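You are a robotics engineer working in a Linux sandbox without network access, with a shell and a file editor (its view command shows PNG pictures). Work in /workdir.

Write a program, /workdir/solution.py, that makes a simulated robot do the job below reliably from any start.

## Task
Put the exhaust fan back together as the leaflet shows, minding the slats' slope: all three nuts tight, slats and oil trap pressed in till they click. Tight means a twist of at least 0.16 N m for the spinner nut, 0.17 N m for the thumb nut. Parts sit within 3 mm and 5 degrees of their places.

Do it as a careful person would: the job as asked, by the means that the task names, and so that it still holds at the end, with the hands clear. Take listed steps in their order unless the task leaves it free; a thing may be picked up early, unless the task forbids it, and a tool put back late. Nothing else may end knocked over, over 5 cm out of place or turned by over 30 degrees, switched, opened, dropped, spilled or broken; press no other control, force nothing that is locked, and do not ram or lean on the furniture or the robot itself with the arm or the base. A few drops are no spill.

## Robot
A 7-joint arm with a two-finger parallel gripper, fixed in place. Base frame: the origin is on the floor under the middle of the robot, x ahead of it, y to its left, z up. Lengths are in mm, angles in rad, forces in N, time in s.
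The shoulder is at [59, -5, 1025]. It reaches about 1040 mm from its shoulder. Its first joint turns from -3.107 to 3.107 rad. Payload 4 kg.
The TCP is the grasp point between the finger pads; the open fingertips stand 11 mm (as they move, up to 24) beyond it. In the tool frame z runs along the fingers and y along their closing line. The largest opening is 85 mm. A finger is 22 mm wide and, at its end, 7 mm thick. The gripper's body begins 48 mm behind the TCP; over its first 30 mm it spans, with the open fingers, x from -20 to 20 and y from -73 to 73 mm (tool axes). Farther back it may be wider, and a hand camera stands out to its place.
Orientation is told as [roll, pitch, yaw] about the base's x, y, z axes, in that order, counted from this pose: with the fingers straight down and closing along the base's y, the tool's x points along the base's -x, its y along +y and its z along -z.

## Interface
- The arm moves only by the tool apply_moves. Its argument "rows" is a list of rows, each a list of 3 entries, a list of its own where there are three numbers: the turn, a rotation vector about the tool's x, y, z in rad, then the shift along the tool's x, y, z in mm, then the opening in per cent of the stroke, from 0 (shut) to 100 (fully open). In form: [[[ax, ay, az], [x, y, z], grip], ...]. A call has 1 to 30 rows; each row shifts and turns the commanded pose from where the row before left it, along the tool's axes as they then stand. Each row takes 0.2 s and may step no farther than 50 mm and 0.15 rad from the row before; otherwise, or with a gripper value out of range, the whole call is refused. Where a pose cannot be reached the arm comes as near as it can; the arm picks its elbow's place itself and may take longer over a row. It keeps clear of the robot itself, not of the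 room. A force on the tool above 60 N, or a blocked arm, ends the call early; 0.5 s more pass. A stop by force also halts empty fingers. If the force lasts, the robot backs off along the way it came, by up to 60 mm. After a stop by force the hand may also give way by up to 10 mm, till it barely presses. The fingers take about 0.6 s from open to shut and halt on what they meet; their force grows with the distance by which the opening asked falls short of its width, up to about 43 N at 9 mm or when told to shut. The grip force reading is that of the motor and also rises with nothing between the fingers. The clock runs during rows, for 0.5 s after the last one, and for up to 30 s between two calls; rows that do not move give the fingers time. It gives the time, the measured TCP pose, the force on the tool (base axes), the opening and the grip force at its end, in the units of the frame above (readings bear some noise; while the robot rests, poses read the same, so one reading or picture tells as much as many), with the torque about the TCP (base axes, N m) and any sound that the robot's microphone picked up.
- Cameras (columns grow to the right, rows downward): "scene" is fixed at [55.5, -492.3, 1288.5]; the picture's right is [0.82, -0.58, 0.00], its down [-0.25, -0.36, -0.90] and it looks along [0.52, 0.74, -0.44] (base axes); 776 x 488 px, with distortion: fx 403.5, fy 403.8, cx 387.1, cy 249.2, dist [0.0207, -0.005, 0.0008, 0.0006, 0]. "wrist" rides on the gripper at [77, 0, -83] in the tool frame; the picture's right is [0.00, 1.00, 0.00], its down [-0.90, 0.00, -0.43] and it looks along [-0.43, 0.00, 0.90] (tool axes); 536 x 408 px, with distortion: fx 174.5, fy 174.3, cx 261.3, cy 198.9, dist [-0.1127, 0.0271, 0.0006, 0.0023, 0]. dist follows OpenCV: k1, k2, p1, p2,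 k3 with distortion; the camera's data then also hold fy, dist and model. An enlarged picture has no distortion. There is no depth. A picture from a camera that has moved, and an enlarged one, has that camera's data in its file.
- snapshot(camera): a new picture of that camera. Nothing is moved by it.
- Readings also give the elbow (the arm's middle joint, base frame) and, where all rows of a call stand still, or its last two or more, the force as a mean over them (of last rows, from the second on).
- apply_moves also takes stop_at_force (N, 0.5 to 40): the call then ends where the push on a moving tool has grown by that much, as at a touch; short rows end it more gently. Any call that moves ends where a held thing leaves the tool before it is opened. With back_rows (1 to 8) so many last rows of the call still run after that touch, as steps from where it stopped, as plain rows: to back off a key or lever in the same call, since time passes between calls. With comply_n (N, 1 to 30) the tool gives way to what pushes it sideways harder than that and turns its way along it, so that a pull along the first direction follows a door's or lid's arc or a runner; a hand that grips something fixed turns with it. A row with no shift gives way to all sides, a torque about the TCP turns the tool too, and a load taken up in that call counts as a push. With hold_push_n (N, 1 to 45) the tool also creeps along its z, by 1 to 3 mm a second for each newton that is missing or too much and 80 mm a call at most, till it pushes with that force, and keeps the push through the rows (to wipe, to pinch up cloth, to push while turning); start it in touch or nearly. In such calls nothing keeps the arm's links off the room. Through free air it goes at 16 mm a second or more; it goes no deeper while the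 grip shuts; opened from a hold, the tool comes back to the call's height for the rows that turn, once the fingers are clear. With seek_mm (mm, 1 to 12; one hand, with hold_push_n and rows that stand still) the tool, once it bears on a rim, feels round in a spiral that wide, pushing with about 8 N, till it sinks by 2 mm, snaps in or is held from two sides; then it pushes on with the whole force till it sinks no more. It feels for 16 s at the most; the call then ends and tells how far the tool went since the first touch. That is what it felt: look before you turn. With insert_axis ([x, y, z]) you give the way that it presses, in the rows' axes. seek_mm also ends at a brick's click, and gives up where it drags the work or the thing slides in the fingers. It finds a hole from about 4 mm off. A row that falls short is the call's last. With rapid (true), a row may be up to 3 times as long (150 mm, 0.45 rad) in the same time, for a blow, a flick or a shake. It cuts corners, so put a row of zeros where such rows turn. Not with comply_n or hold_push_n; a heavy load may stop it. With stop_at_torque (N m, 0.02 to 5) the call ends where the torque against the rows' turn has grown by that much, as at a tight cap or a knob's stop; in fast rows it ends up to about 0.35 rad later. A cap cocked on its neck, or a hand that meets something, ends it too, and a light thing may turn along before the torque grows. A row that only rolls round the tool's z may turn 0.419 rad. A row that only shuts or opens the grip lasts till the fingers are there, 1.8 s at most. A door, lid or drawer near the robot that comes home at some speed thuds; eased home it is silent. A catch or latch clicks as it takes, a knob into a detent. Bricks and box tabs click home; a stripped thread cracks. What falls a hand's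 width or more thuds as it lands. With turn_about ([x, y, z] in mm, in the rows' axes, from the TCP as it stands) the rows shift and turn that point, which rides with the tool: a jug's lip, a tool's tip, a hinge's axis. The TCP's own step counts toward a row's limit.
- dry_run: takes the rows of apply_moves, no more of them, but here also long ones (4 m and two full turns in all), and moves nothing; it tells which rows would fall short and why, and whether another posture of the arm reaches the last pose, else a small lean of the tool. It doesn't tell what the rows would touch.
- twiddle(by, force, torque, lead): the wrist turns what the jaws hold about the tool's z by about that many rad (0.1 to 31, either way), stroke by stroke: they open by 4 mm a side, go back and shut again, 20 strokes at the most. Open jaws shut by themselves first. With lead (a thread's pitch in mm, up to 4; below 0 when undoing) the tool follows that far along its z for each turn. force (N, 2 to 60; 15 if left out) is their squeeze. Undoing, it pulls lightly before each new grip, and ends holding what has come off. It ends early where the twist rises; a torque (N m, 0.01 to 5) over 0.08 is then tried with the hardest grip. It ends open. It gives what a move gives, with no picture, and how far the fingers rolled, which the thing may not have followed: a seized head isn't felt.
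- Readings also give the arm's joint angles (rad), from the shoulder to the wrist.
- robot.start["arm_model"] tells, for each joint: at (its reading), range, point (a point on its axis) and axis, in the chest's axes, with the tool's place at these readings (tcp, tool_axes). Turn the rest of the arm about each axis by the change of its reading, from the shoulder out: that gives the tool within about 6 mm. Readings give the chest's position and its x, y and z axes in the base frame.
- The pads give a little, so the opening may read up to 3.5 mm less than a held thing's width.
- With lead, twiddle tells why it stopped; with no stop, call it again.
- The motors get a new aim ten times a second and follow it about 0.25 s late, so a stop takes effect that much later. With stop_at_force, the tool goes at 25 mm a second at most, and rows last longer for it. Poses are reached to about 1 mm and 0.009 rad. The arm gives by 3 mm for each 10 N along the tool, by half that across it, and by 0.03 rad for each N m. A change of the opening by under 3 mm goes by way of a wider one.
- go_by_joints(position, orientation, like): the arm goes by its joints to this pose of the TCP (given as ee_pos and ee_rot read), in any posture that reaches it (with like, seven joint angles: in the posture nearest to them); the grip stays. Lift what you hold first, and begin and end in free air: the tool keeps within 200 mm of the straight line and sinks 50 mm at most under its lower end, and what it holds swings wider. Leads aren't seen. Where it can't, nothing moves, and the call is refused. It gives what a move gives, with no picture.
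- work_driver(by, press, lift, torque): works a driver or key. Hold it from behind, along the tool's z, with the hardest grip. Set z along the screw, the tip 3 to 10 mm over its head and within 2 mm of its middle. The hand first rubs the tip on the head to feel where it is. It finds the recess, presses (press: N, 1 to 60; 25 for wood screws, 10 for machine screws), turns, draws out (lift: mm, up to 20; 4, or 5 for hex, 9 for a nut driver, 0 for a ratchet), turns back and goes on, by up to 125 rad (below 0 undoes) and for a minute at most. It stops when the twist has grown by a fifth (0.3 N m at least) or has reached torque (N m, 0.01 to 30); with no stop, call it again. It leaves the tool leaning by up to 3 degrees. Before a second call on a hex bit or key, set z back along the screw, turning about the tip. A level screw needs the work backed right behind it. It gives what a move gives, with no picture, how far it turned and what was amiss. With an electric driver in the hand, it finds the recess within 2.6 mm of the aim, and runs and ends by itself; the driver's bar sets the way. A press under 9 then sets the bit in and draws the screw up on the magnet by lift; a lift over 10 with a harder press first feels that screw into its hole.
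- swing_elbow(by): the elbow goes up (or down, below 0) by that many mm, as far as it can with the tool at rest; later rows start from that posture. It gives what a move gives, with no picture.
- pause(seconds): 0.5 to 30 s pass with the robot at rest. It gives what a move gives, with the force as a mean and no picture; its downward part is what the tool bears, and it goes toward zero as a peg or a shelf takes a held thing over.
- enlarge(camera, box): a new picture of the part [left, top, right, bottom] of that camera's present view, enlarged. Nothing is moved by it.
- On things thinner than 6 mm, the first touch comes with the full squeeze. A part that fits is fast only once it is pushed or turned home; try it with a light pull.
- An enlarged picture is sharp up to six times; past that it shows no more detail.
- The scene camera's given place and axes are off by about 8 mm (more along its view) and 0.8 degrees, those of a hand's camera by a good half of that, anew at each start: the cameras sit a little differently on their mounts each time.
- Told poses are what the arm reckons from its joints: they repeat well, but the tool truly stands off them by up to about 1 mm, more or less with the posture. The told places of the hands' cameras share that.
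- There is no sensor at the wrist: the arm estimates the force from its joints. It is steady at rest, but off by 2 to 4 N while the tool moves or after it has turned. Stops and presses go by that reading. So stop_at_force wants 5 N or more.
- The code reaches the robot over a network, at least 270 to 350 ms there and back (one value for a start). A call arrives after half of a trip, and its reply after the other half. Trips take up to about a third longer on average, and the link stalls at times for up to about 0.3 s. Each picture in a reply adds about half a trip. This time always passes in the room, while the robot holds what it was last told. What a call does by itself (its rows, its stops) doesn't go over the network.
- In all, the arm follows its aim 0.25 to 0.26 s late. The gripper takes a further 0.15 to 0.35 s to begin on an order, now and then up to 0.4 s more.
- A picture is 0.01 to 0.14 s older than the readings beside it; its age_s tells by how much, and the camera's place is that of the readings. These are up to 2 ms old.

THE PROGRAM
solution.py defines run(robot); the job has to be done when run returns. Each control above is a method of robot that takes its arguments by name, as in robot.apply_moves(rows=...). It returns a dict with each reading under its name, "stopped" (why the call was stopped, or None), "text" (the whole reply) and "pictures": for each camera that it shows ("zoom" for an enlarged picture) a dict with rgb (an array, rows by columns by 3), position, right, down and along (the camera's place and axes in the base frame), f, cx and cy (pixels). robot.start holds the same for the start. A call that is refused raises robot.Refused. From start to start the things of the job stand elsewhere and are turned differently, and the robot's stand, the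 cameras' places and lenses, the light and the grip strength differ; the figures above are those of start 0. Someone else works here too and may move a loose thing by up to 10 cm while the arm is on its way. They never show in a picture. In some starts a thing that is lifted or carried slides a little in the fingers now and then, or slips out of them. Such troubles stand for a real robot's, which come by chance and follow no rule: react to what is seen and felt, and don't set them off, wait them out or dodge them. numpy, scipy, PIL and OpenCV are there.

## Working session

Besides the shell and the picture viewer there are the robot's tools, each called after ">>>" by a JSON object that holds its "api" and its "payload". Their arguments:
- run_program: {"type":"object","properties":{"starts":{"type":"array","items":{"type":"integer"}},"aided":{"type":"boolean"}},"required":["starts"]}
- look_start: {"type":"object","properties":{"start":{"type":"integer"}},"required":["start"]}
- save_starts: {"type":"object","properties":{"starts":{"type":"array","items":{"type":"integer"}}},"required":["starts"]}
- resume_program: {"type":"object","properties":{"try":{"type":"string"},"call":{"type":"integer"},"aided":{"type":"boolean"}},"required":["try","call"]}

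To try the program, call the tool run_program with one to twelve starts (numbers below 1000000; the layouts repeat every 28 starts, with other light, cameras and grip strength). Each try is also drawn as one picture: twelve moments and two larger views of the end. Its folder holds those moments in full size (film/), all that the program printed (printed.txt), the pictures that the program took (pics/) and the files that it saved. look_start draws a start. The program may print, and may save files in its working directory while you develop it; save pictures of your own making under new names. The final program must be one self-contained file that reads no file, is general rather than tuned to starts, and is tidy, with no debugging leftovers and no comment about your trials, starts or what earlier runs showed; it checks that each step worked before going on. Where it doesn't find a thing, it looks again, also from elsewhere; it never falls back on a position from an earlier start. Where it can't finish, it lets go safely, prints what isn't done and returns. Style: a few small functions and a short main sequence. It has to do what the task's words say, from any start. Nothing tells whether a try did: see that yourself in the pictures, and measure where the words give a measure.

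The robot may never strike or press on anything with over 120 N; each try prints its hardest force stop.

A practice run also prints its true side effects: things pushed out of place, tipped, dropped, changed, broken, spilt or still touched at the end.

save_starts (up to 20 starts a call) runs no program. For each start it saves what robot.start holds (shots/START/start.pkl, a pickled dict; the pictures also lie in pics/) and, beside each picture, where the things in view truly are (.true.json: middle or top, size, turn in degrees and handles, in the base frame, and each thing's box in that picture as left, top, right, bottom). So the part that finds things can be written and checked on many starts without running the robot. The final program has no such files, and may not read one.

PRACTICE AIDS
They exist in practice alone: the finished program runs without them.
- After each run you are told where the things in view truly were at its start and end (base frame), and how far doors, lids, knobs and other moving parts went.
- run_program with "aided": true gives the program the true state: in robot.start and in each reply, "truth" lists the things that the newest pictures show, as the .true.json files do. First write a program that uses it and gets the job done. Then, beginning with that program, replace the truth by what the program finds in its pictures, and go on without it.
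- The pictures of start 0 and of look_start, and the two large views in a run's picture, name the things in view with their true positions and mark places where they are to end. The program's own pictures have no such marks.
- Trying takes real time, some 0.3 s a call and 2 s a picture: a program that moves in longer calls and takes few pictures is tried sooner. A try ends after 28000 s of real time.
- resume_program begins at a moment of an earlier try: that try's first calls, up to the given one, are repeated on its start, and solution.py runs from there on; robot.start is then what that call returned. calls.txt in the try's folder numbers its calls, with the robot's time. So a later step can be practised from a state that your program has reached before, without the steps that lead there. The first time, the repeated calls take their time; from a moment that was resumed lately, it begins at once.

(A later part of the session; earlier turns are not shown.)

```bash
cd /workdir; cat src/g_job.py
```

```text
# ---------------------------------------------------------------- finding things

CARRY, DOUBTFUL = 200.0, 0.55


class Bench:
    """What is known of the work: the housing's pose, the trays, the loose and the fitted parts, the grip on the part
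    in the hand, that part's former pose, and the tool poses that have been tried on it."""

    def __init__(self, robot):
        self.arm = Arm(robot)
        self.eye = Eye(self.arm)
        self.fan = self.held = self.source = None
        self.loose = {step.shape: [] for step in STEPS}
        self.trays, self.fitted, self.tried, self.surveys = [], [], [], 0

    @property
    def table(self):
        return self.fan[2, 3]

    def off_trays(self, pose):
        """How far the pose is outside the nearest tray; below 0 inside."""
        return min([(abs(place(inv(at) @ pose)) - shape.hull.max(axis=0))[:2].max() for shape, at in self.trays],
                   default=np.inf)

    def floor(self, pose):
        return self.table + FLOOR * (self.off_trays(pose) < 0)

    def on_fan(self, pose):
        return abs(place(inv(self.fan) @ pose)[:2]).max() < 135 and pose[2, 3] > self.table + 25

    def assembly(self):
        return [(HOUSING, self.fan)] + [(shape, self.fan @ seat) for shape, seat in self.fitted]

    def free_seats(self, step):
        return [seat for seat in step.seats if all(seat is not taken for _, taken in self.fitted)]

    def obstacles(self):
        loose = [(step.shape, pose) for step in STEPS for score, pose in
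                 distinct(step.shape, self.loose[step.shape], len(self.free_seats(step))) if score >= DOUBTFUL]
        return self.assembly() + self.trays + loose

    def outlines(self):
        return KDTree(np.concatenate([apply(pose, shape.hull)[:, :2] for shape, pose in self.obstacles()]))

    def travel(self, tool):
        self.arm.travel(tool, self.table + CARRY)

    def views(self, point, height, half, slants=((0, 0),), yaw=0.0, screens=()):
        """Pictures of the point, one from each slant."""
        views = []
        for tool in self.eye.vantages(point, height, slants, yaw):
            self.arm.travel(tool, tool[2, 3] if self.fan is None else self.table + CARRY - 30)
            views.append(self.eye.look(point, half, screens))
        return views


def find_housing(bench):
    """Finds the housing, and calibrates the hand camera's mount and colours on it."""
    bench.arm.untwist(SHOULDER[2] + 80)
    for ahead in (0.15, 0.7, -0.4, 1.2, -0.9):
        point = apply(shift(*SHOULDER) @ turn(z=ahead), [590, 0, -285])
        rough = [pair for view in bench.views(point, 480, 300) for pair in sightings(HOUSING, view, point[2])]
        for _, pose in distinct(HOUSING, [pair for pair in rough if pair[0] > 0.5], count=1):
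            views = [view for yaw, ahead, left in ((-1.5, 0.45, 0), (0, 0, 0.5), (1.5, 0.45, 0)) for view in
                     bench.views(apply(pose, [0, 0, FLANGE]), 240, 145, [(ahead, left), (-ahead, -left)], yaw)]
            for reaches in ((16, 12, 8, 6, 4, 3), (3, 2, 1, 0.5, 0.5)):
                pose = best([refine(HOUSING, pose @ turn(z=k * pi / 2), views, [9, 9, 9, 0, 0, 0.1], reaches[:2])
                             for k in range(4)])[1]
                score, pose = refine(HOUSING, pose, views, [9, 9, 9, 0, 0, 0.1], reaches, [5, 5, 5, 0.02, 0.02, 0.02])
            if score > 0.75:
                white = np.median([view.colours(view.pixels(apply(pose, HOUSING.core))[None]) for view in views],
                                  axis=(0, 1, 2))
                bench.fan, bench.eye.white = pose, white / white[1]
                return
            bench.eye.mount = bench.eye.told
    raise Trouble("the housing is not to be seen")


def find_trays(bench):
    """Finds the trays on both sides of the housing, by colour alone, since their metal mirrors the light."""
    middle, found = shift(*place(bench.fan)) @ turn(z=bearing(place(bench.fan))), []
    for y in (270, -270):
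        views = bench.views(apply(middle, [-20, y, 0]), 450, 330, [(0, 0.2), (0, -0.2)], screens=bench.assembly())
        for view in views:
            view.image = 300 * (view.image + 3) / (view.image + 3).sum(axis=2, keepdims=True)
        rough = [pair for view in views for pair in sightings(TRAYS[0], view, bench.table)]
        found += [(*refine(shape, guess, views, [10, 10, 0.1, 0, 0, 0.05], (10, 8, 5, 3, 2, 1)), shape)
                  for _, guess in distinct(TRAYS[0], rough, count=4, distance=10, angle=0.1) for shape in TRAYS]
    bench.trays = []
    for score, pose, shape in sorted(found, key=lambda fit: -fit[0]):
        if score > 0.55 and bench.off_trays(pose) > 100:
            bench.trays.append((shape, pose))


def survey(bench):
    """Looks over the table round the housing, each time from other places, and notes where parts seem to lie."""
    middle = shift(*place(bench.fan)) @ turn(z=bearing(place(bench.fan)))
    forward, left = ((0, 0), (50, 110), (-50, -110))[bench.surveys % 3]
    bench.surveys += 1
    find_trays(bench)
    views = [view for x, side in ((100, -1), (-160, 1)) for y in range(-440, 441, 220)
             for view in bench.views(apply(middle, [x + forward, side * y + left, 0]), 420, 205)]
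    fan = block(105, 105, 0, FLANGE + 40 * (len(bench.fitted) > 4)).at(bench.fan)
    for step in STEPS:
        shape, count = step.shape, len(bench.free_seats(step))
        found = [(score, pose) for view in views if count for score, pose in sightings(shape, view, bench.table)
                 if not fan.hides(apply(pose, [shape.middle]), place(view.camera))[0]]
        bench.loose[shape] = distinct(shape, found, count + 2, distance=25)


def inspect(bench, shape, rough):
    """Looks closely, from both sides, where a part was sighted; gives its pose, or None, and the views.
    Far from the trays, where tall things may stand, the hand stays higher."""
    point = apply(rough, shape.middle)
    across = 0.0 if shape.rounded or shape is FRAME else np.arctan2(rough[1, 0], rough[0, 0]) - bearing(point)
    slant = apply(turn(z=across), [0.2, 0.45, 0] if shape is TRAP else [0, 0.35, 0])[:2]
    height = 270 if bench.off_trays(rough) < 150 else 390
    views = bench.views(point, height, shape.field + 15, [slant, -slant], screens=bench.assembly())
    found = identify(shape, views, apply(rough, shape.hull)[:, 2].min() - 2, bench.floor) if views else []
    found = [(score, pose) for score, pose in found
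             if all(apart(shape, pose, at) > 15 for other, at in bench.assembly() if other is shape)]
    found.sort(key=lambda pair: apart(shape, pair[1], rough))
    if not found:
        return None, views
    unseen = [(score, pose) for score, pose in bench.loose[shape]
              if all(apart(shape, pose, other) > 25 for _, other in found)]
    bench.loose[shape] = found[1:] + unseen
    pose = found[0][1]
    return raised(pose, max(0.0, bench.table - apply(pose, shape.hull)[:, 2].min())), views


def locate(bench, shape):
    """The pose of a loose part of this shape, upright ones first, and the views that show it."""
    for leeway in (0, 1, 2, 1, None):
        while bench.loose[shape]:
            bench.loose[shape].sort(key=lambda pair: pair[0] + 0.2 * pair[1][2, 2])
            pose, views = inspect(bench, shape, bench.loose[shape].pop()[1])
            if pose is not None and shape.rounded and pose[2, 2] < 0.999:
                pose = pose @ turn(z=np.arctan2(pose[2, 1], pose[2, 0]))
            if pose is not None:
                return pose, views
        if leeway is not None:
            bench.eye.leeway[shape] = leeway
            survey(bench)
    raise Lost(f"no {shape.name} is to be seen")


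def fit_fan(shape, guess, views, reaches):
    """Measures the fan's pose by the edges of the housing, its pocket or the frame; gives a score with it."""
    offset = shift(z=FLANGE + 0.4) if shape is FRAME else np.eye(4)
    spread = [reaches[0], reaches[0], 0.1, 0, 0, reaches[0] * (0.001 if shape is POCKET else 0.01)]
    score, pose = refine(shape, guess @ offset, views, spread, reaches)
    return score, pose @ inv(offset)


def track(bench, step):
    """Corrects the fan's pose by a look at the step's landmarks, past the part in the hand."""
    scores = []
    for shape in step.landmarks:
        screens = [pair for pair in bench.assembly()[1:] if pair[0] is not shape]
        screens.append((step.shape, bench.arm.pose @ inv(bench.held.tool)))
        y, half, reach = (POCKET_Y, 45, 2) if shape is POCKET else (0, 130, 3)
        view = bench.eye.look(apply(bench.fan, [0, y, FLANGE]), half, screens)
        score, pose = fit_fan(shape, bench.fan, [view], (reach, 2, 1, 0.5, 0.5))
        scores.append(score)
        if score > 0.4:
            bench.fan = pose
    if max(scores) <= 0.4:
        raise Trouble("the housing is not where it was")


def find_fan(bench, step):
    """Measures the fan's pose from above, and searches round its last place if it has been moved."""
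    framed = any(shape is FRAME for shape, _ in bench.fitted)
    shapes = [FRAME] if framed else [HOUSING, FRAME] if step.shape is FRAME else [HOUSING]
    screens = [pair for pair in bench.assembly() if pair[0] in (THUMB_NUT, SLAT)]
    for height, half in ((240, 145), (400, 260), (240, 145)):
        views = bench.views(apply(bench.fan, [0, 0, FLANGE]), height, half, [(0, 0.3), (0, -0.3)], screens=screens)
        guesses = [bench.fan]
        for view in views if half > 200 else []:
            for _, pose in distinct(shapes[0], sightings(shapes[0], view, bench.table + FLANGE * framed), count=2):
                x, y, _, _, _, yaw = difference(pose, bench.fan)
                guesses.append(nudged(bench.fan, [x, y, 0, 0, 0, wrap(4 * yaw) / 4]))
        score, pose = best([fit_fan(shape, guess, views, (8, 6, 4, 3, 2, 1, 0.5, 0.5)[first:])
                            for shape in shapes for guess in guesses for first in (0, 4)])
        if score > 0.5:
            bench.fan = pose
        if score > 0.58 and half < 200:
            return
    if score < 0.5:
        raise Trouble("the housing is not to be seen")


def height_over(bench, step, seat):
    """Looks the fan over; gives how high over this seat a part is seen, or None if there is none."""
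    find_fan(bench, step)
    seated = bench.fan @ seat
    views = bench.views(apply(seated, step.shape.middle), 220, step.shape.field + 10, [(0, -0.4), (0, 0.4)],
                        screens=[pair for pair in bench.assembly() if pair[0] in (HOUSING, FRAME, SLAT)])
    score, pose = best([refine(step.shape, raised(seated, rise), views, [0.7, 0.7, 2, 0.01, 0.01, 0.003])
                        for rise in np.arange(0, step.depth + 3, 3)])
    core = apply(pose, step.shape.core)
    tint = np.mean([sample(view.coloured(step.shape), view.pixels(core)[None]) for view in views])
    return pose[2, 3] - seated[2, 3] if score > step.shape.sure + 0.05 and tint > 0.4 else None


# ---------------------------------------------------------------- handling

def arrival(bench, shape, grip, pose, depth=20.0, slack=0.0):
    """The pose, turned if the part is round, at which this grip can lower it from that depth above; or None.
    The hand may have to let go that slack short of it."""
    poses = [pose @ turn(z=yaw) for yaw in (YAWS if shape.rounded else [0])]
    for pose in sorted(poses, key=lambda pose: abs(spin(pose @ grip.tool))):
        tool = pose @ grip.tool
        if (tool[2, 2] < -0.5 and reachable(tool) and reachable(raised(tool, depth + 10))
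                and clearance(raised(tool, slack), grip.width + 5, bench.obstacles(), bench.table) > -0.5):
            return pose
    return None


def room(shape, pose, others):
    """How far, seen from above, the part stands from the nearest of these points."""
    return others.query(apply(pose, np.r_[shape.hull, shape.core])[:, :2])[0].min()


def resting_places(bench, shape, stances):
    """Poses for the part in these stances on free spots of the trays, those at an easy reach first."""
    spots = [at @ shift(x, y, FLOOR) for _, at in bench.trays for x in (-70, 0, 70) for y in (-100, -40, 0, 40, 100)]
    spots.sort(key=lambda spot: abs(norm((place(spot) - SHOULDER)[:2]) - 600))
    poses = [spot @ turn(z=yaw) @ stance for spot in spots for yaw in YAWS[:1 if shape.rounded else None:3]
             for stance in stances]
    others = bench.outlines()
    return [pose for pose in poses if room(shape, pose, others) > 18][:40 * len(stances)]


def fitting_grip(bench, step, grips):
    """One of the grips that takes the part right into a free seat, and that seat; or None."""
    for seat in sorted(bench.free_seats(step), key=lambda seat: -norm(place(bench.fan @ seat) - SHOULDER)):
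        for grip in grips[:40]:
            pose = arrival(bench, step.shape, grip, bench.fan @ seat, step.depth, step.slack)
            if grip.width > 5 and pose is not None:
                return grip, seat
    return None


def route(bench, step, pose, stops):
    """How to get the part from this pose into a seat, laying it down that many times for a new grip.
    Gives the first grip and the seat or the resting pose to which it takes the part; or None."""
    shape = step.shape
    grips = free_grips(shape, pose, bench.obstacles(), bench.table, bench.tried)
    if stops == 0 or not grips:
        return fitting_grip(bench, step, grips)
    rests = resting_places(bench, shape, shape.stances[:1 if stops == 1 or shape.rounded else 3])
    if shape is FRAME and pose[2, 2] > 0.999:
        rests = [pose @ turn(z=yaw) for yaw in (pi / 2, -pi / 2)] + rests
    for grip in grips[:20]:
        goals = [arrival(bench, shape, grip, rest) for rest in rests]
        for goal in goals:
            if goal is not None and route(bench, step, goal, stops - 1):
                return grip, goal
        rests = [rest for rest, goal in zip(rests, goals) if goal is None]
    return None


def look_in_hand(bench, shape, pose):
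    """A picture of the held part, with the tool frame for its base."""
    view = bench.eye.look(apply(bench.arm.pose @ pose, shape.middle), 0.85 * shape.field)
    view.tool = np.eye(4)
    return [view]


def mind_slip(bench, shape):
    """Looks how the part sits in the fingers now, and allows for how it has slid."""
    if bench.arm.opening < bench.held.width - 5:
        bench.held = None
        raise Trouble(f"the {shape.name} has slipped out of the fingers")
    pose, roll = inv(bench.held.tool), 0.01 * (not shape.rounded)
    views = look_in_hand(bench, shape, pose)
    score, kept = refine(shape, pose, views, [0.5, 1, 0.03, roll, 0.002, roll], (1, 0.5, 0.3))
    tilt = 0.08 * (shape not in NUTS)
    slips = [*[shift(z=z) for z in range(-6, 7, 3)], turn(y=tilt), turn(y=-tilt)]
    pose = kept
    for spread in ([0.03, 0.5, 3, roll, 0.002, roll], [3, 0.5, 3, roll, tilt, roll]):
        slid = [refine(shape, slip @ kept, views, spread, (3, 2, 1, 0.5, 0.3)) for slip in slips]
        score, pose = best([(score + 0.07, pose), *slid])
    if score < shape.sure:
        raise Trouble(f"the {shape.name} sits askew in the fingers")
    bench.held = bench.held._replace(tool=inv(pose))


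def pick(bench, shape, pose, views, grip):
    arm = bench.arm
    arm.width = grip.width + grip.spare
    bench.travel(pose @ grip.tool @ shift(z=-40))
    view = bench.eye.look(apply(pose, shape.middle), shape.field, bench.assembly())
    if len(view.visible(shape, pose)) > 20 and refine(shape, pose, [view], [1, 1, 1, 0, 0, 0.01])[0] < shape.sure:
        raise Trouble(f"the {shape.name} is no longer where it was")
    rise = 0.02 if abs(pose[2, 3] - bench.floor(pose)) < 0.5 else 1
    pose = refine(shape, pose, [*views, view], [1, 1, rise, 0, 0, 0.01 * (not shape.rounded)])[1]
    tool = pose @ grip.tool
    bench.tried += [tool, tool @ turn(z=pi)]
    blocked = arm.feel(tool @ shift(z=-12), 20, step=5)
    if shape is WASHER and not blocked:
        arm.feel(tool @ shift(z=10), 8, step=1.5)
        sunk = place(inv(tool) @ arm.pose)[2] + fingertip(arm.opening) - fingertip(grip.width)
        arm.follow([tool @ shift(z=sunk - 0.2)])
    elif not blocked:
        arm.feel(tool, 15)
    if place(inv(tool) @ arm.pose)[2] < -2.5:
        raise Trouble(f"the fingers don't get down round the {shape.name}")
    arm.jaws(0)
    if not max(0.3, grip.width - 4) < arm.opening < grip.width + 3:
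        raise Trouble(f"the fingers missed the {shape.name}")
    views, roll = look_in_hand(bench, shape, inv(arm.pose) @ pose), 0.03 * (not shape.rounded)
    held = refine(shape, inv(arm.pose) @ pose, views, [0.5, 1, 0.05, roll, 0.003, roll], (2, 1, 0.5, 0.3))[1]
    if bench.on_fan(pose) and not lift_off(arm, raised(arm.pose, 30)):
        raise Trouble(f"the {shape.name} is caught on the fan")
    bench.held = grip._replace(tool=inv(held))
    arm.move(raised(arm.pose, 30), step=8)


def release(bench, back=40):
    """Opens the fingers and draws them back."""
    bench.arm.jaws(min(STROKE, bench.arm.opening + (bench.held.spare if bench.held else 8)))
    bench.held = None
    bench.arm.move(bench.arm.pose @ shift(z=-back), step=10)


def put_down(bench, pose):
    tool = pose @ bench.held.tool
    bench.travel(raised(tool, 15))
    bench.arm.feel(raised(tool, -1.5), 10)
    release(bench)


def draw_clear(bench, step, pose):
    """Draws a round part that is hemmed in, with shut fingers on its top, to where it can be gripped.
    Gives its new pose, or None if there is no such place."""
    shape, arm, others = step.shape, bench.arm, bench.outlines()
    flat = shift(*apply(pose, shape.middle)[:2], bench.floor(pose))
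    pulls = [apply(turn(z=yaw), [22, 0, 0]) for yaw in YAWS[::2]]
    for pull in sorted(pulls, key=lambda pull: -room(shape, shift(*pull) @ flat, others))[:4]:
        tools = [shift(*apply(pose, 2 * shape.middle) - 0.2 * pull) @ grip.tool for grip in round_grips(0, 0, 0.95, 9)]
        tool = next((tool for tool in sorted(tools, key=lambda tool: tool[2, 2] + 0.02 * abs(spin(tool))) if all(
            reachable(end) and clearance(end, 0, bench.obstacles(), bench.table) > 1
            for end in (tool, shift(*pull) @ tool))), None)
        if tool is not None and route(bench, step, shift(*pull) @ flat, 0):
            arm.width = 0
            bench.travel(raised(tool, 12))
            arm.feel(raised(tool, -5), 6, step=1)
            arm.follow(way(raised(arm.pose, -1.5), shift(*pull) @ raised(arm.pose, -1.5), 2))
            arm.move(raised(arm.pose, 30), step=10)
            return shift(*pull) @ flat
    return None


def fetch(bench, step):
    """Picks a part up so that it can go into a free seat; gives that seat."""
    shape = step.shape
    for _ in range(5):
        pose, views = locate(bench, shape)
        bench.source, choice, rest = pose, route(bench, step, pose, 0), None
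        if shape.radius < 25 and pose[2, 2] > 0.5 and not choice and not bench.on_fan(pose):
            rest = draw_clear(bench, step, pose)
        if rest is None:
            grip, rest = choice or route(bench, step, pose, 1) or route(bench, step, pose, 2) or (None, None)
            if grip is None:
                raise Trouble(f"the {shape.name} can't be gripped where it lies")
            pick(bench, shape, pose, views, grip)
            if choice:
                return choice[1]
            put_down(bench, rest)
        bench.loose[shape].append((1.0, rest))
    raise Trouble(f"the {shape.name} won't lie so that it can be fitted")


def line_up(bench, step, seat):
    """Brings the held part just over its seat, by sight; gives the tool's pose for the seated part."""
    def seated():
        pose = arrival(bench, step.shape, bench.held, bench.fan @ seat, step.depth - 6, step.slack + 2)
        if pose is None:
            raise Trouble(f"the {step.shape.name} can't be fitted as it is held")
        return pose @ bench.held.tool

    bench.travel(raised(seated(), step.depth + 14))
    mind_slip(bench, step.shape)
    track(bench, step)
    tool = seated()
    bench.arm.move(raised(tool, step.depth + 3), step=4, within=0.45)
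    return tool


def insert(bench, step, seat):
    """Lowers the held part into its seat, feeling for the way in if it meets a rim."""
    arm = bench.arm
    for _ in range(3):
        tool = line_up(bench, step, seat)
        short = next((rise for rise in range(step.slack) if clearance(
            raised(tool, rise), bench.held.width + 8, bench.assembly(), bench.table) > 1.5), step.slack) + step.thread
        entered = max(step.depth - 3, short + 1.7)
        arm.sounds = ""
        arm.feel(raised(tool, max(step.depth - 8, short - 3)), 10, step=1.5)
        if step.thread and arm.pose[2, 3] - tool[2, 3] < short - 1.2:
            arm.feel(raised(tool, short - 6), 8, step=1.5)
        if arm.pose[2, 3] - tool[2, 3] > entered:
            arm.follow([], rest=5, hold_push_n=8, seek_mm=3, insert_axis=(-arm.pose[2, :3]).tolist())
            tool = raised(arm.pose, tool[2, 3] - arm.pose[2, 3])
        if short < arm.pose[2, 3] - tool[2, 3] < entered and not step.thread:
            arm.feel(raised(tool, short - 3), 15)
        if arm.pose[2, 3] - tool[2, 3] < short + 1.7 or not lift_off(arm, raised(tool, step.depth + 10)):
            return
    raise Trouble(f"the {step.shape.name} doesn't go in")


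def lift_off(arm, goal):
    """Lifts the held part to the goal. If the fan holds on to it, goes back down and tells so by False."""
    pressed = arm.pose
    arm.follow([raised(pressed, 1)])
    if arm.feel(goal, 8, step=1.5):
        arm.follow(way(arm.aim, pressed, 1.5))
        return False
    return True


# ---------------------------------------------------------------- fastening

FIRM, PITCH = 0.55, 1.0


def swing(nut, grip, sides=(-1, 1), margin=0.0):
    """How far to these sides the tool can go round the nut's axis with this grip."""
    for yaw in np.arange(0.1, 2.45, 0.1):
        if not all(reachable(nut @ turn(z=side * yaw) @ grip.tool, margin) for side in sides):
            return yaw - 0.1
    return 2.4


def orbit(arm, nut, grip, end, rest=1):
    """Takes the tool round the nut's axis to that yaw, rising and sinking with the thread. Only a pure roll may go
    in long rows, so an upright tool makes up its height in the last one."""
    start = lean_and_yaw(inv(nut) @ arm.aim @ inv(grip.tool))[1]
    upright = grip.tool[2, 2] < -0.9999 and norm(place(grip.tool)[:2]) < 0.3
    yaws = np.linspace(start, end, int(abs(end - start) / (0.3 if upright else 0.1)) + 2)[1:]
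    poses = [nut @ shift(z=yaw * PITCH / (2 * pi)) @ turn(z=yaw) @ grip.tool for yaw in yaws]
    if upright:
        poses = [arm.aim @ turn(z=start - yaw) for yaw in yaws] + poses[-1:]
    arm.follow(poses, rest)


def start_thread(bench):
    """Turns the nut that is still held, and pressed on its thread, back and then on; lets go of it."""
    nut = bench.arm.aim @ inv(bench.held.tool)
    nut = shift(*place(nut)) @ turn(z=lean_and_yaw(nut)[1])
    grip = bench.held._replace(tool=inv(nut) @ bench.arm.aim)
    for side in (1, -1):
        orbit(bench.arm, nut, grip, side * min(swing(nut, grip, [side]), 1.6))
    release(bench, 0)


def tighten(arm, nut, grip):
    """Turns the nut on in short steps with the hardest grip, till its ribs force the fingers apart or it bears
    a twist of FIRM; tells whether it came to that."""
    orbit(arm, nut, grip, 0.5)
    arm.jaws(0)
    if arm.opening < grip.width - 4:
        raise Trouble("the nut is not between the fingers")
    least = arm.opening
    for yaw in np.arange(0.44, -0.55, -0.06):
        orbit(arm, nut, grip, yaw, rest=2)
        least = min(least, arm.opening)
        if arm.torque > FIRM or (least < grip.width - 0.7 and arm.opening > least + 1.05):
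            return True
    return False


def screw(bench, step, seat):
    """Runs a nut down with a light grip, which slips once the nut is snug, and then tightens it."""
    arm, centre = bench.arm, place(bench.fan @ seat)
    if bench.held:
        start_thread(bench)
    nut = shift(*centre) @ turn(z=bearing(centre))
    options = [(swing(nut, grip, margin=28 if grip.cost else 5), grip) for grip in GRIPS[step.shape][::len(YAWS)]]
    limit, grip = max(options, key=lambda pair: pair[0] - 0.5 * pair[1].cost)
    limit, arm.width = max(limit, 0.5), grip.width + grip.spare
    if norm(place(arm.pose) - centre) > 60:
        bench.travel(raised(nut @ grip.tool, 30))
    arm.move(nut @ grip.tool, step=10, within=0.7)
    for turns in (6.3, 0.6, 0.6, 0.6, 1.5, 1.5, 1.5):
        for _ in range(round(turns * pi / limit)):
            orbit(arm, nut, grip, limit)
            arm.jaws(grip.width - 3.5)
            orbit(arm, nut, grip, -limit)
            arm.jaws(grip.width + grip.spare)
        if tighten(arm, nut, grip):
            return release(bench)
        arm.jaws(grip.width + grip.spare)
    raise Unseated(f"the {step.shape.name} doesn't get tight")


def press(bench, step, seat):
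    """Presses on the part with shut fingers till it clicks, unless it has clicked already."""
    arm = bench.arm
    if bench.held:
        release(bench)
    if "snap" in arm.sounds:
        return
    top = raised(bench.fan @ seat, 2 * step.shape.middle[2])
    tools = [shift(*place(top)) @ pinch(0, (8 * bool(lean), 0, 11 * np.sin(lean)), bearing(place(top)), lean).tool
             for lean in np.arange(0, 0.75, 0.1)]
    tool = next((tool for tool in tools if reachable(raised(tool, 20))), tools[-1])
    arm.jaws(0)
    arm.move(raised(tool, 25))
    for depth in (3, 7, 11):
        arm.feel(raised(tool, -depth), 35)
        if "snap" in arm.sounds:
            return arm.move(raised(tool, 30), step=10)
    raise Unseated(f"the {step.shape.name} doesn't click")





# ---------------------------------------------------------------- the job

# A part goes down by depth from where it first meets the fan. It may be let go slack short of its seat;
# a nut goes the last of the way on its thread.
Step = namedtuple("Step", "shape seats depth slack thread landmarks fasten")
STEPS = [Step(SPACER, [shift(z=33.7)], 50, 25, 0, [HOUSING], None),
         Step(ROTOR, [shift(z=43.7)], 40, 0, 0, [HOUSING], None),
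         Step(WASHER, [shift(z=69.7)], 14, 5, 0, [HOUSING], None),
         Step(SPINNER, [shift(z=73.7)], 10, 0, 7, [HOUSING], screw),
         Step(FRAME, [shift(z=84.4)], 27, 0, 0, [HOUSING], None),
         Step(THUMB_NUT, [shift(*stud, 100.3) for stud in STUDS], 11, 0, 6.8, [FRAME], screw),
         Step(SLAT, [shift(0, y, 92.4) for y in SLOTS], 8, 0, 0, [FRAME], press),
         Step(TRAP, [shift(0, POCKET_Y, 49.3)], 35, 22, 0, [FRAME, POCKET], press)]


def free_hand(bench):
    """Lays a part that is still held back where it came from, and draws the hand back."""
    if bench.held and bench.arm.opening > 1:
        put_down(bench, bench.source)
    else:
        release(bench)





def install(bench, step):
    """Fits a part into one of the step's free seats and looks whether it sits. After a trouble it tries again,
    and looks for the part at that seat and where it lay."""
    seat, unseated, bench.source, bench.tried = None, False, None, []
    troubles = Trouble, bench.arm.robot.Refused
    for _ in range(7):
        try:
            bench.arm.untwist(SHOULDER[2] + 80)
            if seat is None or height_over(bench, step, seat) is None or unseated:
                if seat is not None:
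                    bench.loose[step.shape].append((2.0, raised(bench.fan @ seat, 5)))
                seat = fetch(bench, step)
                insert(bench, step, seat)
            if step.fasten:
                step.fasten(bench, step, seat)
            elif bench.held:
                release(bench)
            height = height_over(bench, step, seat)
            if height is None or height > 2.5:
                raise Unseated(f"the {step.shape.name} is not seen in its place")
            return bench.fitted.append((step.shape, seat))
        except troubles as trouble:
            print(f"Trouble: {trouble}.")
            unseated = isinstance(trouble, Unseated)
            with suppress(*troubles):
                free_hand(bench)
            if bench.source is not None:
                bench.loose[step.shape].append((DOUBTFUL, bench.source))
    raise Trouble(f"the {step.shape.name} could not be fitted")


def run(robot):
    bench = Bench(robot)
    try:
        find_housing(bench)
        for step in STEPS:
            while bench.free_seats(step):
                install(bench, step)
        print("The fan is together.")
    except (Trouble, Lost, robot.Refused) as trouble:
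        undone = ", ".join(step.shape.name for step in STEPS for _ in bench.free_seats(step))
        print(f"Stopped: {trouble}. Not fitted: {undone}.")
    with suppress(Trouble, robot.Refused):
        if bench.held:
            free_hand(bench)
        bench.arm.move(raised(bench.arm.pose, 100))
```

View /workdir/runs/030_start222/film.png

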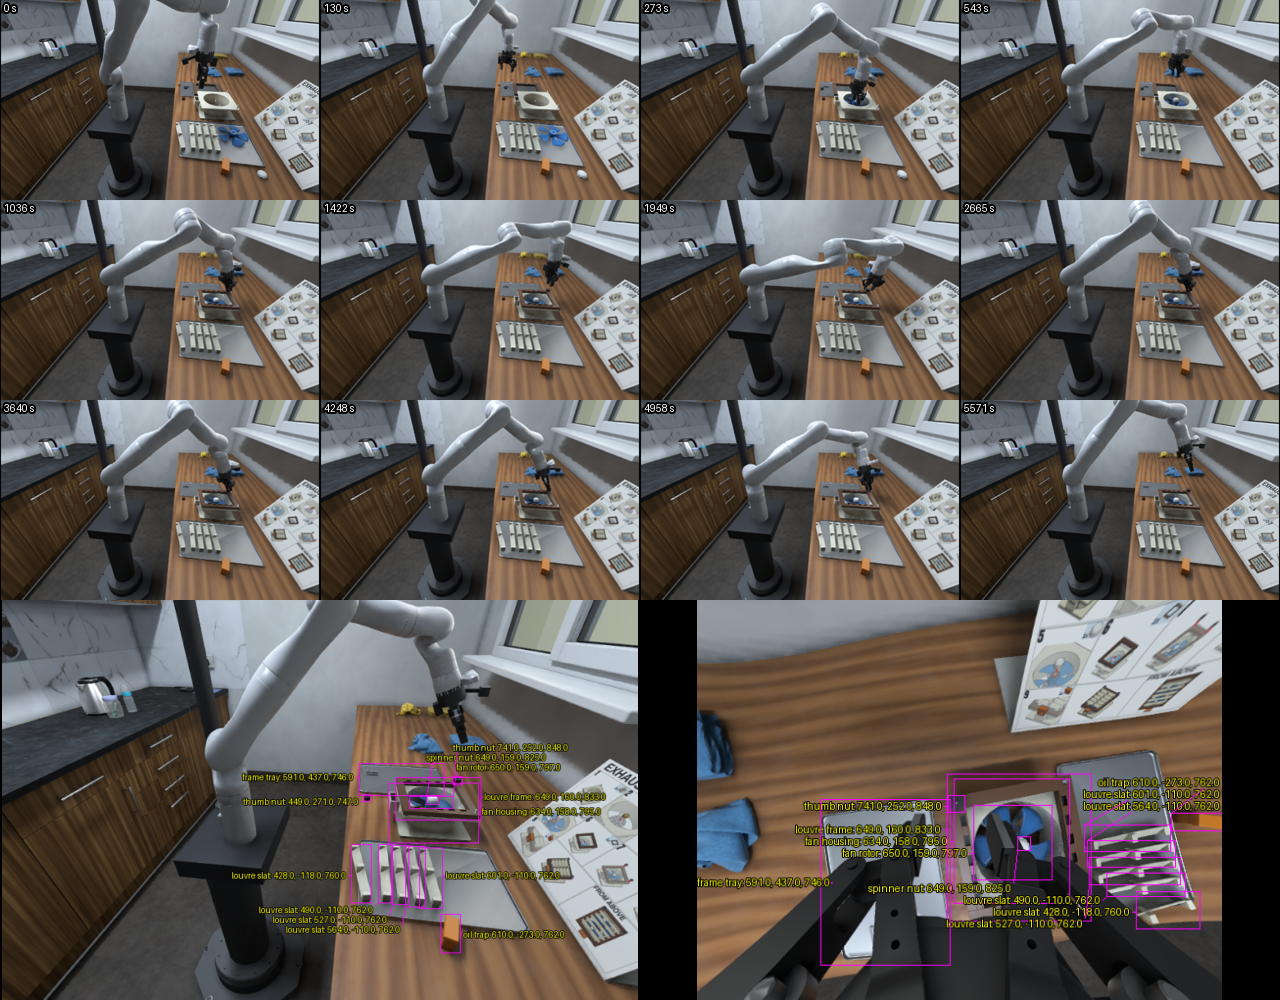

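```bash
cd /workdir; head -20 runs/030_start222/calls.txt | cut -c1-250; echo; sed -n 600,640p runs/030_start222/calls.txt | cut -c1-250; cat src/b_arm.py; cat dev/mk.py; cat dev/tr.sh
```

```text
1 1.9 s apply_moves
2 10.3 s go_by_joints
3 12.8 s apply_moves
4 13.2 s enlarge
5 18.0 s apply_moves
6 18.4 s enlarge
7 21.7 s apply_moves
8 22.0 s enlarge
9 26.0 s apply_moves
10 26.3 s enlarge
11 29.6 s apply_moves
12 30.0 s enlarge
13 34.1 s apply_moves
14 34.4 s enlarge
15 37.8 s apply_moves
16 38.1 s enlarge
17 42.5 s apply_moves
18 42.8 s enlarge
19 45.6 s apply_moves
20 45.9 s enlarge

600 1502.7 s apply_moves
601 1504.6 s apply_moves
602 1510.4 s apply_moves
603 1512.2 s apply_moves
604 1518.2 s apply_moves
605 1520.0 s apply_moves
606 1525.8 s apply_moves
607 1527.6 s apply_moves
608 1533.4 s apply_moves
609 1535.2 s apply_moves
610 1541.0 s apply_moves
611 1542.9 s apply_moves
612 1548.7 s apply_moves
613 1550.5 s apply_moves
614 1556.5 s apply_moves
615 1558.8 s apply_moves
616 1564.6 s apply_moves
617 1566.4 s apply_moves
618 1572.4 s apply_moves
619 1574.2 s apply_moves
620 1580.0 s apply_moves
621 1581.8 s apply_moves
622 1587.7 s apply_moves
623 1589.5 s apply_moves
624 1595.2 s apply_moves
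625 1597.0 s apply_moves
626 1602.9 s apply_moves
627 1604.7 s apply_moves
628 1610.5 s apply_moves
629 1612.3 s apply_moves
630 1618.1 s apply_moves
631 1619.9 s apply_moves
632 1625.8 s apply_moves
633 1627.6 s apply_moves
634 1633.4 s apply_moves
635 1635.4 s apply_moves
636 1641.2 s apply_moves
637 1643.0 s apply_moves
638 1648.8 s apply_moves
639 1650.7 s apply_moves
640 1656.5 s apply_moves


# ---------------------------------------------------------------- the arm

SHOULDER = np.array([60.0, 0.0, 1025.0])
UPPER_ARM, FOREARM, HAND = 420.7, 314.4, 309.5
REACH, STROKE = 730.0, 85.0


def fingertip(opening):
    """How far the fingertips stand beyond the TCP."""
    return np.sqrt(57.15 ** 2 - (opening / 2 - 5.5) ** 2) - 32.9


def bearing(point):
    return np.arctan2(point[1] - SHOULDER[1], point[0] - SHOULDER[0])


def spin(tool):
    """The tool's turn away from the middle of the last joint's range."""
    return wrap(lean_and_yaw(tool @ DOWN)[1] - bearing(place(tool)))


def reachable(tool, margin=0.0):
    """Whether the arm, elbow up, gets to this pose with some room left in every joint."""
    wrist = apply(tool, [0, 0, -HAND])
    span = norm(wrist - SHOULDER)
    ahead = apply(turn(z=-bearing(place(tool))), wrist - SHOULDER)[0]
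    if not 260 < span < REACH - margin or ahead < 130 or abs(spin(tool)) > 2.5:
        return False
    elbow = np.arccos((span ** 2 - UPPER_ARM ** 2 - FOREARM ** 2) / (2 * UPPER_ARM * FOREARM))
    pitch = (np.arccos((wrist[2] - SHOULDER[2]) / span)
             + np.arctan2(UPPER_ARM * np.sin(elbow), FOREARM + UPPER_ARM * np.cos(elbow)))
    x, y, z = (inv(turn(z=bearing(wrist)) @ turn(y=pitch)) @ tool)[:3, 2]
    return pitch - elbow > 0.15 and 0.25 < np.arccos(z) < 1.97 and abs(np.arctan2(y, x)) < 1.5


def within_reach(tool):
    """The pose, drawn in toward the robot as far as the arm's length asks."""
    x, y, z = apply(tool, [0, 0, -HAND]) - SHOULDER
    excess = max(0.0, 1 - np.sqrt((REACH + 3) ** 2 - z ** 2) / np.hypot(x, y))
    return shift(-x * excess, -y * excess) @ tool


def overhead(tool, height):
    """The pose raised to that height, and righted as far as the arm needs it there."""
    lean, yaw = lean_and_yaw(tool @ DOWN)
    poses = [within_reach(shift(*place(tool)[:2], height) @ turn(*share * lean) @ turn(z=yaw) @ DOWN)
             for share in np.linspace(1, 0, 11)]
    return next((pose for pose in poses if reachable(pose, margin=-4)), poses[0])


def way(start, end, step):
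    """Poses along a straight line, turning the way round that the last joint allows."""
    (lean0, yaw0), (lean1, _) = lean_and_yaw(start @ DOWN), lean_and_yaw(end @ DOWN)
    swing = spin(end) - spin(start) + bearing(place(end)) - bearing(place(start))
    path = place(end) - place(start)
    count = int(max(norm(path) / step, np.hypot(swing, norm(lean1 - lean0)) / 0.12)) + 1
    return [within_reach(shift(*place(start) + s * path) @ turn(*lean0 + s * (lean1 - lean0))
                         @ turn(z=yaw0 + s * swing) @ DOWN) for s in np.arange(1, count + 1) / count]


class Arm:
    """Moves the tool. Keeps the pose that it is aimed at, the last readings and the sounds heard."""

    def __init__(self, robot):
        self.robot, self.width, self.sounds = robot, robot.start["opening"], ""
        self.read(robot.start)

    def read(self, reply, aim=None):
        roll, pitch, yaw = reply["ee_rot"]
        self.pose = shift(*reply["ee_pos"]) @ turn(z=yaw) @ turn(y=pitch) @ turn(x=roll) @ turn(y=pi)
        self.aim = self.pose if aim is None or reply["stopped"] or "out of reach" in reply["text"] else aim
        self.opening, self.joints = reply["opening"], reply["joint angles"]
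        self.force, self.torque = reply["wrist_force"], reply["torque"][2]
        self.sounds += str(reply.get("heard", ""))
        return reply["stopped"]

    def follow(self, poses, rest=2, **options):
        """Goes through the poses, one a row, and rests; gives the reason if it was stopped.
        The robot rounds the rows, so each makes up for what the one before has left."""
        poses = [*poses] + [None] * rest
        grip = float(np.clip(100 * self.width / STROKE, 0, 100))
        for first in range(0, len(poses), 30):
            aim, rows = self.aim, []
            for pose in poses[first:first + 30]:
                step = np.eye(4) if pose is None else inv(aim) @ pose
                rows.append([rotvec(step).round(3).tolist(), place(step).round(1).tolist(), grip])
                aim = aim @ shift(*rows[-1][1]) @ turn(*rows[-1][0])
            stopped = self.read(self.robot.apply_moves(rows=rows, **options), None if "seek_mm" in options else aim)
            if stopped:
                return stopped
        return None

    def move(self, *goals, step=30, within=4.0):
        """Goes through free air by way of the goals."""
        for _ in range(3):
            poses = [self.aim]
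            for goal in goals:
                poses += way(poses[-1], goal, step)
            stopped = self.follow(poses[1:])
            goals, miss = goals[-1:], norm(difference(self.pose, poses[-1]) * [1, 1, 0.3, 30, 30, 100])
            if stopped or miss > 40 or norm(self.force) > 18:
                raise Trouble(f"the arm was held up: {stopped or 'it falls short or presses on something'}")
            self.aim = self.pose
            if miss < within:
                return

    def feel(self, goal, force, step=2.5):
        """Goes slowly to the goal, or till it pushes with that force; tells whether it was stopped."""
        return bool(self.follow(way(self.aim, goal, step), rest=3, stop_at_force=force))

    def travel(self, goal, height):
        """Up to the height, across, and down to the goal."""
        self.move(*[overhead(pose, height) for pose in (self.pose, goal) if pose[2, 3] < height], goal)

    def untwist(self, height):
        """Brings the elbow back over the hand if the arm has wound itself up."""
        if self.joints[1] < 0 or self.joints[5] < 0 or max(abs(self.joints[2]), abs(self.joints[4]) - 0.4) > 1.3:
            ahead = bearing(place(self.pose))
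            self.move(raised(self.pose, max(0.0, height - self.pose[2, 3])))
            position = apply(shift(*SHOULDER[:2]) @ turn(z=ahead), [420, 0, height]).tolist()
            self.read(self.robot.go_by_joints(position=position, orientation=[0, 0, float(wrap(ahead + pi))],
                                              like=[float(ahead), 0.3, 0, 1.5, 0, 1.3, 0]))

    def jaws(self, width):
        self.width = width
        self.follow([], rest=3)


"mk.py [limit=N] [run:call ...]  -> solution.py with tracing;  mk.py final -> plain"
import sys,glob,pickle,base64,re
src=''.join(open(f).read() for f in sorted(glob.glob('/workdir/src/[a-z]_*.py')))
src=re.sub(r'\n{4,}','\n\n\n',src)
if sys.argv[1:]!=['final']:
    states=[];o=dict(limit=0,troubles=4,sim=2000)
    for a in sys.argv[1:]:
        if '=' in a: o[a.split('=')[0]]=int(a.split('=')[1]); continue
        run,call=a.split(':'); st=pickle.load(open(f'/workdir/runs/{run}/state{call}.pkl','rb')); st['eye']['lens']={k:v for k,v in st['eye']['lens'].items() if k!='rgb'}
        f=open(f'/workdir/runs/{run}/log.pkl','rb')
        for i in range(int(call)+1):
            r=pickle.load(f)[2]
            if 'ee_pos' in r: st['pos']=r['ee_pos']; last=i
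        print(run,'resume at call',last)
        states.append(base64.b64encode(pickle.dumps(st)).decode())
    src+=open('/workdir/dev/trace.py').read()+f'_STATES={states!r}\n_LIMIT,_TROUBLES,_SIM={tuple(o.values())}\n'
open('/workdir/solution.py','w').write(src); compile(src,'s','exec')
#!/bin/sh
# tr.sh run from to [width]
awk -v a=$2 -v b=$3 '$1>=a && $1<=b' /workdir/runs/$1/trace.txt | grep -v "pause\|> locate\|< locate\|< inspect\|> fetch\|< fetch\|> track\|> mind_slip\|> line_up" | sed -E 's/^ *([0-9]+) +([0-9]+)\.[0-9] +/\1 /; s/\. apply/./; s/  +/ /g; s/; the commanded pose.*//; s/the force on the tool changed by as much as was asked/FORCE/; s/the torque grew by the amount asked( for)?/TORQUE/; s/[,'"'"']//g; s/stopped in row/stop/' | cut -c1-${4:-150}
```

```bash
cd /workdir; cat dev/trace.py; cat dev/tight.py; awk '{print $1,$2,$4}' runs/030_start222/calls.txt | grep -n enlarge | awk '{print $2}' | tr '\n' ' '; ls runs/030_start222/pics | tr '\n' ' ' | cut -c1-1500
```

```text
# ---- dev tracing
import pickle, time, traceback
np.set_printoptions(precision=2, suppress=True, linewidth=200)
_STD = {'text','t','ee_pos','ee_rot','wrist_force','torque','opening','finger_force','joint angles','elbow','chest position','chest axes','truth','pictures','mean force'}
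class _T: tries=[]; troubles=0; t0=time.time(); depth=0; stack=[]; rec=None; out=None; fits=None; bench=None
def _say(*a):
    print(f'{_T.rec.n:4d} {_T.rec.t:6.1f}', '  '*len(_T.stack)+' '.join(str(x) for x in a), file=_T.out, flush=True)
class _Rec:
    def __init__(s, robot):
        s.r = robot; s.start = robot.start; s.Refused = robot.Refused; s.f = open('log.pkl', 'wb'); s.n = 0; s.t=0; s.truth=[]
        pickle.dump(('start', {}, robot.start), s.f)
    def __getattr__(s, name):
        def call(**kw):
            r = getattr(s.r, name)(**kw); s.n += 1; s.t=r.get('t',s.t)
            pickle.dump((name, kw, r), s.f); s.f.flush()
            if name=='enlarge': s.truth=r.get('truth',[])
            else:
                ex=[l[:150] for l in r['text'].split('\n') if l.split(':')[0] not in _STD and not l.startswith('joints allow')]
                _say('.',name[:5],len(kw.get('rows',[])),{k[-6:]:np.round(v,2).tolist() for k,v in kw.items() if k not in('rows','insert_axis')} or '',r.get('ee_pos'),'F',r.get('mean force') or r.get('wrist_force'),'Tz',r.get('torque',[0,0,0])[2],'op',r.get('opening'),ex or '')
            return r
        return call
def _fmt(x):
    if isinstance(x,Grip): return f'Grip(w{x.width:.0f} lean{np.arccos(-x.tool[2,2].clip(-1,1)):.2f})'
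    if isinstance(x,Step): return x.shape.name
    if isinstance(x,Shape): return x.name
    if isinstance(x,np.ndarray) and x.shape==(4,4):
        l,y=lean_and_yaw(x if x[2,2]>-0.3 else x@DOWN); return f'<{x[0,3]:.2f} {x[1,3]:.2f} {x[2,3]:.2f} y{np.degrees(y):.1f} l{np.degrees(norm(l)):.1f}>'
    if isinstance(x,(list,tuple)): return '['+' '.join(_fmt(v) for v in x[:7])+']'
    if isinstance(x,View): return f'v{x.n}'
    if isinstance(x,Bench): return ''
    if isinstance(x,(float,np.floating)): return f'{x:.2f}'
    return str(x)
def _wrap(name, args=True):
    f=globals()[name]
    def g(*a,**k):
        if a and isinstance(a[0],Bench): _T.bench=a[0]
        if args: _say('>',name,*[_fmt(x) for x in a if not isinstance(x,list)])
        if name=='install': _save()
        if name=='free_hand': _T.troubles+=1
        if name in('fetch','height_over','survey') and (_T.troubles>=_TROUBLES or _T.rec.t-_T.rec.start['t']>_SIM): raise Lost('dev limit')
        _T.stack.append(name); c=time.process_time()
        try: r=f(*a,**k)
        except Trouble as e:
            _T.stack.pop()
            if not getattr(e,'said',0): _say('!!',name,e); e.said=1
            raise
        _T.stack.pop(); c=time.process_time()-c
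        if _T.tries:
            t=max(_T.tries,key=lambda t:t[0]); _say('~',t[1],t[2],f'{t[0]:.2f}',t[3][:3],np.degrees(t[3][3:]),len(_T.tries)); _T.tries.clear()
        if r is not None or c>3: _say('<',name,_fmt(r),f'cpu{c:.0f}' if c>3 else '')
        if name in('height_over','identify','line_up'):
            sh=a[0] if name=='identify' else a[1].shape
            _say('  truth',[(t['centre'],t['yaw'],t['tilt']) for t in _T.rec.truth if sh.name in t['name'] or name!='identify' and 'housing' in t['name']])
        if name=='find_trays': _say('  trays',[(TRAYS.index(x),_fmt(p)) for x,p in a[0].trays])
        if name=='survey':
            for sh,v in a[0].loose.items(): _say('  loose',sh.name,_fmt(v))
        return r
    globals()[name]=g
def _save():
    b=_T.bench; idx=lambda sh,seat:[(i,j) for i,st in enumerate(STEPS) for j,x in enumerate(st.seats) if x is seat][0]
    pickle.dump(dict(fan=b.fan,loose={k.name:v for k,v in b.loose.items()},fitted=[idx(*p) for p in b.fitted],trays=[(TRAYS.index(a),p) for a,p in b.trays],surveys=b.surveys,
        eye={k:v for k,v in vars(b.eye).items() if k not in('arm','leeway')},width=b.arm.width),open(f'state{_T.rec.n}.pkl','wb'))
_vi=View.__init__
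def _vinit(s,*a,**k): _vi(s,*a,**k); s.n=_T.rec.n
View.__init__=_vinit
_refine=refine
def refine(shape,guess,views,*a,**k):
    r=_refine(shape,guess,views,*a,**k)
    pickle.dump((_T.rec.n,tuple(_T.stack),shape.name,guess,r,[(v.n,v.tool) for v in views],views[0].eye.mount),_T.fits); _T.fits.flush()
    if _T.stack[-1] in('height_over','find_fan'): _T.tries.append((r[0],shape.name,_fmt(views),difference(r[1],_T.first if _T.tries else guess))); _T.first=_T.first if len(_T.tries)>1 else guess
    elif _T.stack[-1] not in('identify','find_housing','find_trays') or len(a)>2:
        d=difference(r[1],guess); _say('~',shape.name,_fmt(views),f'{r[0]:.2f}',d[:3],np.degrees(d[3:]))
    return r
for _n in 'find_housing draw_clear find_trays survey inspect locate track pick release put_down fetch line_up insert screw press height_over find_fan install free_hand mind_slip start_thread lift_off'.split():
    if _n in globals(): _wrap(_n)
for _n in 'identify tighten'.split():
    if _n in globals(): _wrap(_n,False)
_route=route
def route(b,step,pose,stops):
    _T.depth+=1; c=time.process_time(); r=_route(b,step,pose,stops); _T.depth-=1
    if _T.depth==0: _say('< route',stops,_fmt(r),r and f'spare {r[0].spare}',f'cpu{time.process_time()-c:.0f}')
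    return r
_run=run
def run(robot):
    _T.out=open('trace.txt','w'); _T.fits=open('fits.pkl','wb'); _T.rec=_Rec(robot); t0=time.time()
    if _STATES and robot.start['t']>0:
        import base64
        st=min((pickle.loads(base64.b64decode(x)) for x in _STATES),key=lambda x:norm(np.array(x['pos'])-robot.start['ee_pos']))
        _T.rec.start=dict(robot.start,pictures={'wrist':st['eye']['lens']})
        def resume(b):
            vars(b.eye).update(st['eye']); b.fan=st['fan']; b.trays=[(TRAYS[a],p) for a,p in st.get('trays',[])]; b.surveys=st['surveys']; b.arm.width=st['width']
            b.loose={s.shape:st['loose'][s.shape.name] for s in STEPS if s.shape.name in st['loose']}; b.fitted=[(STEPS[i].shape,STEPS[i].seats[j]) for i,j in st['fitted']]
            b.eye.lens['rgb']=np.zeros((408,536,3))
            if not b.trays: find_trays(b)
        globals()['find_housing']=resume
    if _LIMIT:
        inst=install; n=[0]
        def limited(b,step):
            n[0]+=1
            if n[0]>_LIMIT: raise Trouble('dev limit')
            inst(b,step)
        globals()['install']=limited
    try: _run(_T.rec)
    except Exception: print(traceback.format_exc()[-700:])
    print(f'sim {_T.rec.t:.0f} real {time.time()-t0:.0f} cpu {time.process_time():.0f} calls {_T.rec.n}')
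"one line a screw"
exec(open('/workdir/dev/off.py').read())
for run in sys.argv[1:]:
    R=Run(run); T=open(f'/workdir/runs/{run}/trace.txt').read().split('\n')
    for i,l in enumerate(T):
        if '> start_thread' not in l: continue
        a=int(l.split()[0]); b=next((int(x.split()[0]) for x in T[i:] if '> height_over' in x),None)
        if b is None: continue
        H=lambda ns:next(t for n in ns for t in R.truth(n,'housing') if R.L[n][0]=='enlarge')
        h0,h1=H(range(a,0,-1)),H(range(b,b+9))
        tests=[int(x.split()[0]) for x in T[i:] if '< tighten' in x and int(x.split()[0])<=b]
        st=[n for n in range(a+5,b) if len(R.L[n][1].get('rows',[]))>5 and R.L[n][1]['rows'][0][2]*.85<R.reply(n-1)['opening']-1]
        print(run[9:],a,'strokes',len(st),f"lean {np.arccos(-rpose(R.reply(st[0]))[2,2]):.1f} rows {len(R.L[st[0]][1]['rows'])}",'drift',np.array(R.reply(st[-1]-1)['ee_pos'])-R.reply(st[1]-1)['ee_pos'],'housing',np.array(h1['centre'])[:2]-h0['centre'][:2],h1['yaw']-h0['yaw'],'stops',[n for n in range(a,b) if R.L[n][2]['stopped']],f"{R.reply(b)['t']-R.reply(a)['t']:.0f}s",'tests',len(tests))
        if '-s' in os.environ.get('V',''): print('     ',*[f"{R.reply(n-1)['opening']}>{R.reply(n)['opening']}/{R.reply(n)['finger_force']:.0f}" for n in st])
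        for n in tests[-1:]:
            k=n
            while R.L[k][0]=='pause' or R.L[k][1]['rows'][0][2]>0: k-=1
            e=k
            while R.L[k][1]['rows'][0][2]==0: k-=1
            v=[R.L[j][2] for j in range(k+1,e+1)]
            print('     T',*[f"{100*r['torque'][2]:.0f}" for r in v],'|',*[f"{100*R.L[j][2]['torque'][2]:.0f}" for j in range(e+1,n+1)],'op',*[f"{r['opening']-min(q['opening'] for q in v):.1f}"for r in v])
13.2 18.4 22.0 26.3 30.0 34.4 38.1 42.8 45.9 58.8 61.9 75.6 78.7 81.8 84.9 88.0 91.2 94.3 97.4 100.4 103.5 130.4 133.4 138.8 150.5 166.1 168.8 171.2 174.2 176.7 179.8 183.1 186.2 190.8 198.2 206.6 207.2 224.4 227.1 229.6 232.6 236.5 239.6 244.1 251.5 258.4 259.0 278.5 281.2 283.4 286.5 291.9 295.0 299.9 310.1 319.2 319.8 336.3 339.0 341.2 344.2 349.0 352.1 357.7 365.1 373.6 374.1 531.6 534.3 536.3 539.4 543.2 546.3 551.5 558.9 566.0 566.6 584.1 586.7 588.8 591.9 596.1 599.4 605.4 613.0 620.8 621.4 1404.3 1407.0 1409.8 1412.9 1415.1 1418.2 1422.6 1429.9 1441.3 1441.9 2212.9 2215.6 2218.4 2221.5 2223.8 2226.9 2232.7 2240.1 2253.6 2254.2 3029.8 3032.5 3035.2 3038.3 3040.5 3043.6 3048.6 3056.1 3068.7 3069.3 3847.6 3850.2 3853.0 3856.1 3858.3 3861.5 3866.0 3873.6 3886.2 3886.8 4662.1 4664.7 4667.5 4670.6 4672.8 4675.8 4680.2 4683.4 4688.6 4696.2 4703.5 4704.1 4733.5 4734.1 4764.6 4765.2 4810.4 4813.1 4815.9 4819.0 000_scene.json 000_scene.png 000_wrist.json 000_wrist.png 005_zoom.json 005_zoom.png 008_zoom.json 008_zoom.png 010_zoom.json 010_zoom.png 013_zoom.json 013_zoom.png 015_zoom.json 015_zoom.png 018_zoom.json 018_zoom.png 020_zoom.json 020_zoom.png 023_zoom.json 023_zoom.png 025_zoom.json 025_zoom.png 028_zoom.json 028_zoom.png 030_zoom.json 030_zoom.png 033_zoom.json 033_zoom.png 035_zoom.json 035_zoom.png 038_zoom.json 038_zoom.png 040_zoom.json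 040_zoom.png 043_zoom.json 043_zoom.png 045_zoom.json 045_zoom.png 048_zoom.json 048_zoom.png 050_zoom.json 050_zoom.png 053_zoom.json 053_zoom.png 055_zoom.json 055_zoom.png 058_zoom.json 058_zoom.png 060_zoom.json 060_zoom.png 063_zoom.json 063_zoom.png 068_zoom.json 068_zoom.png 076_zoom.json 076_zoom.png 079_zoom.json 079_zoom.png 081_zoom.json 081_zoom.png 083_zoom.json 083_zoom.png 085_zoom.json 085_zoom.png 088_zoom.json 088_zoom.png 090_zoom.json 090_zoom.png 092_zoom.json 092_zoom.png 095_zoom.json 095_zoom.png 099_zoom.json 099_zoom.png 103_zoom.json 103_zoom.png 104_zoom.json 104_zoom.png 112_zoom.json 112_zoom.png 114_zoom.json 114_zoom.png 117_zoom.json 117_zoom.png 119_zoom.json 119_zoom.png 121_zoom.json 121_zoom.png 123_zoom.json 123_zoom.png 1251_zoom.json 1251_zoom.png 1253_zoom.json 1253_zoom.png 1255_zoom.json 1255_zoom.png 1257_zoom.json 1257_zoom.png 1259_zoom.json 1259_zoom.png 1261_zoom.json 1261_zoom.png 1263_zoom.json 1263_zoom.png 1267_zoom.json 1267_zoom.png 126_zoom.json 126_zoom.png 1272_zoom.json 1272_zo
```

```bash
cd /workdir; cp solution.py /workdir/dev/final_a.py; python3 dev/mk.py limit=7 troubles=2 sim=1500
```

```text
(no output)
```

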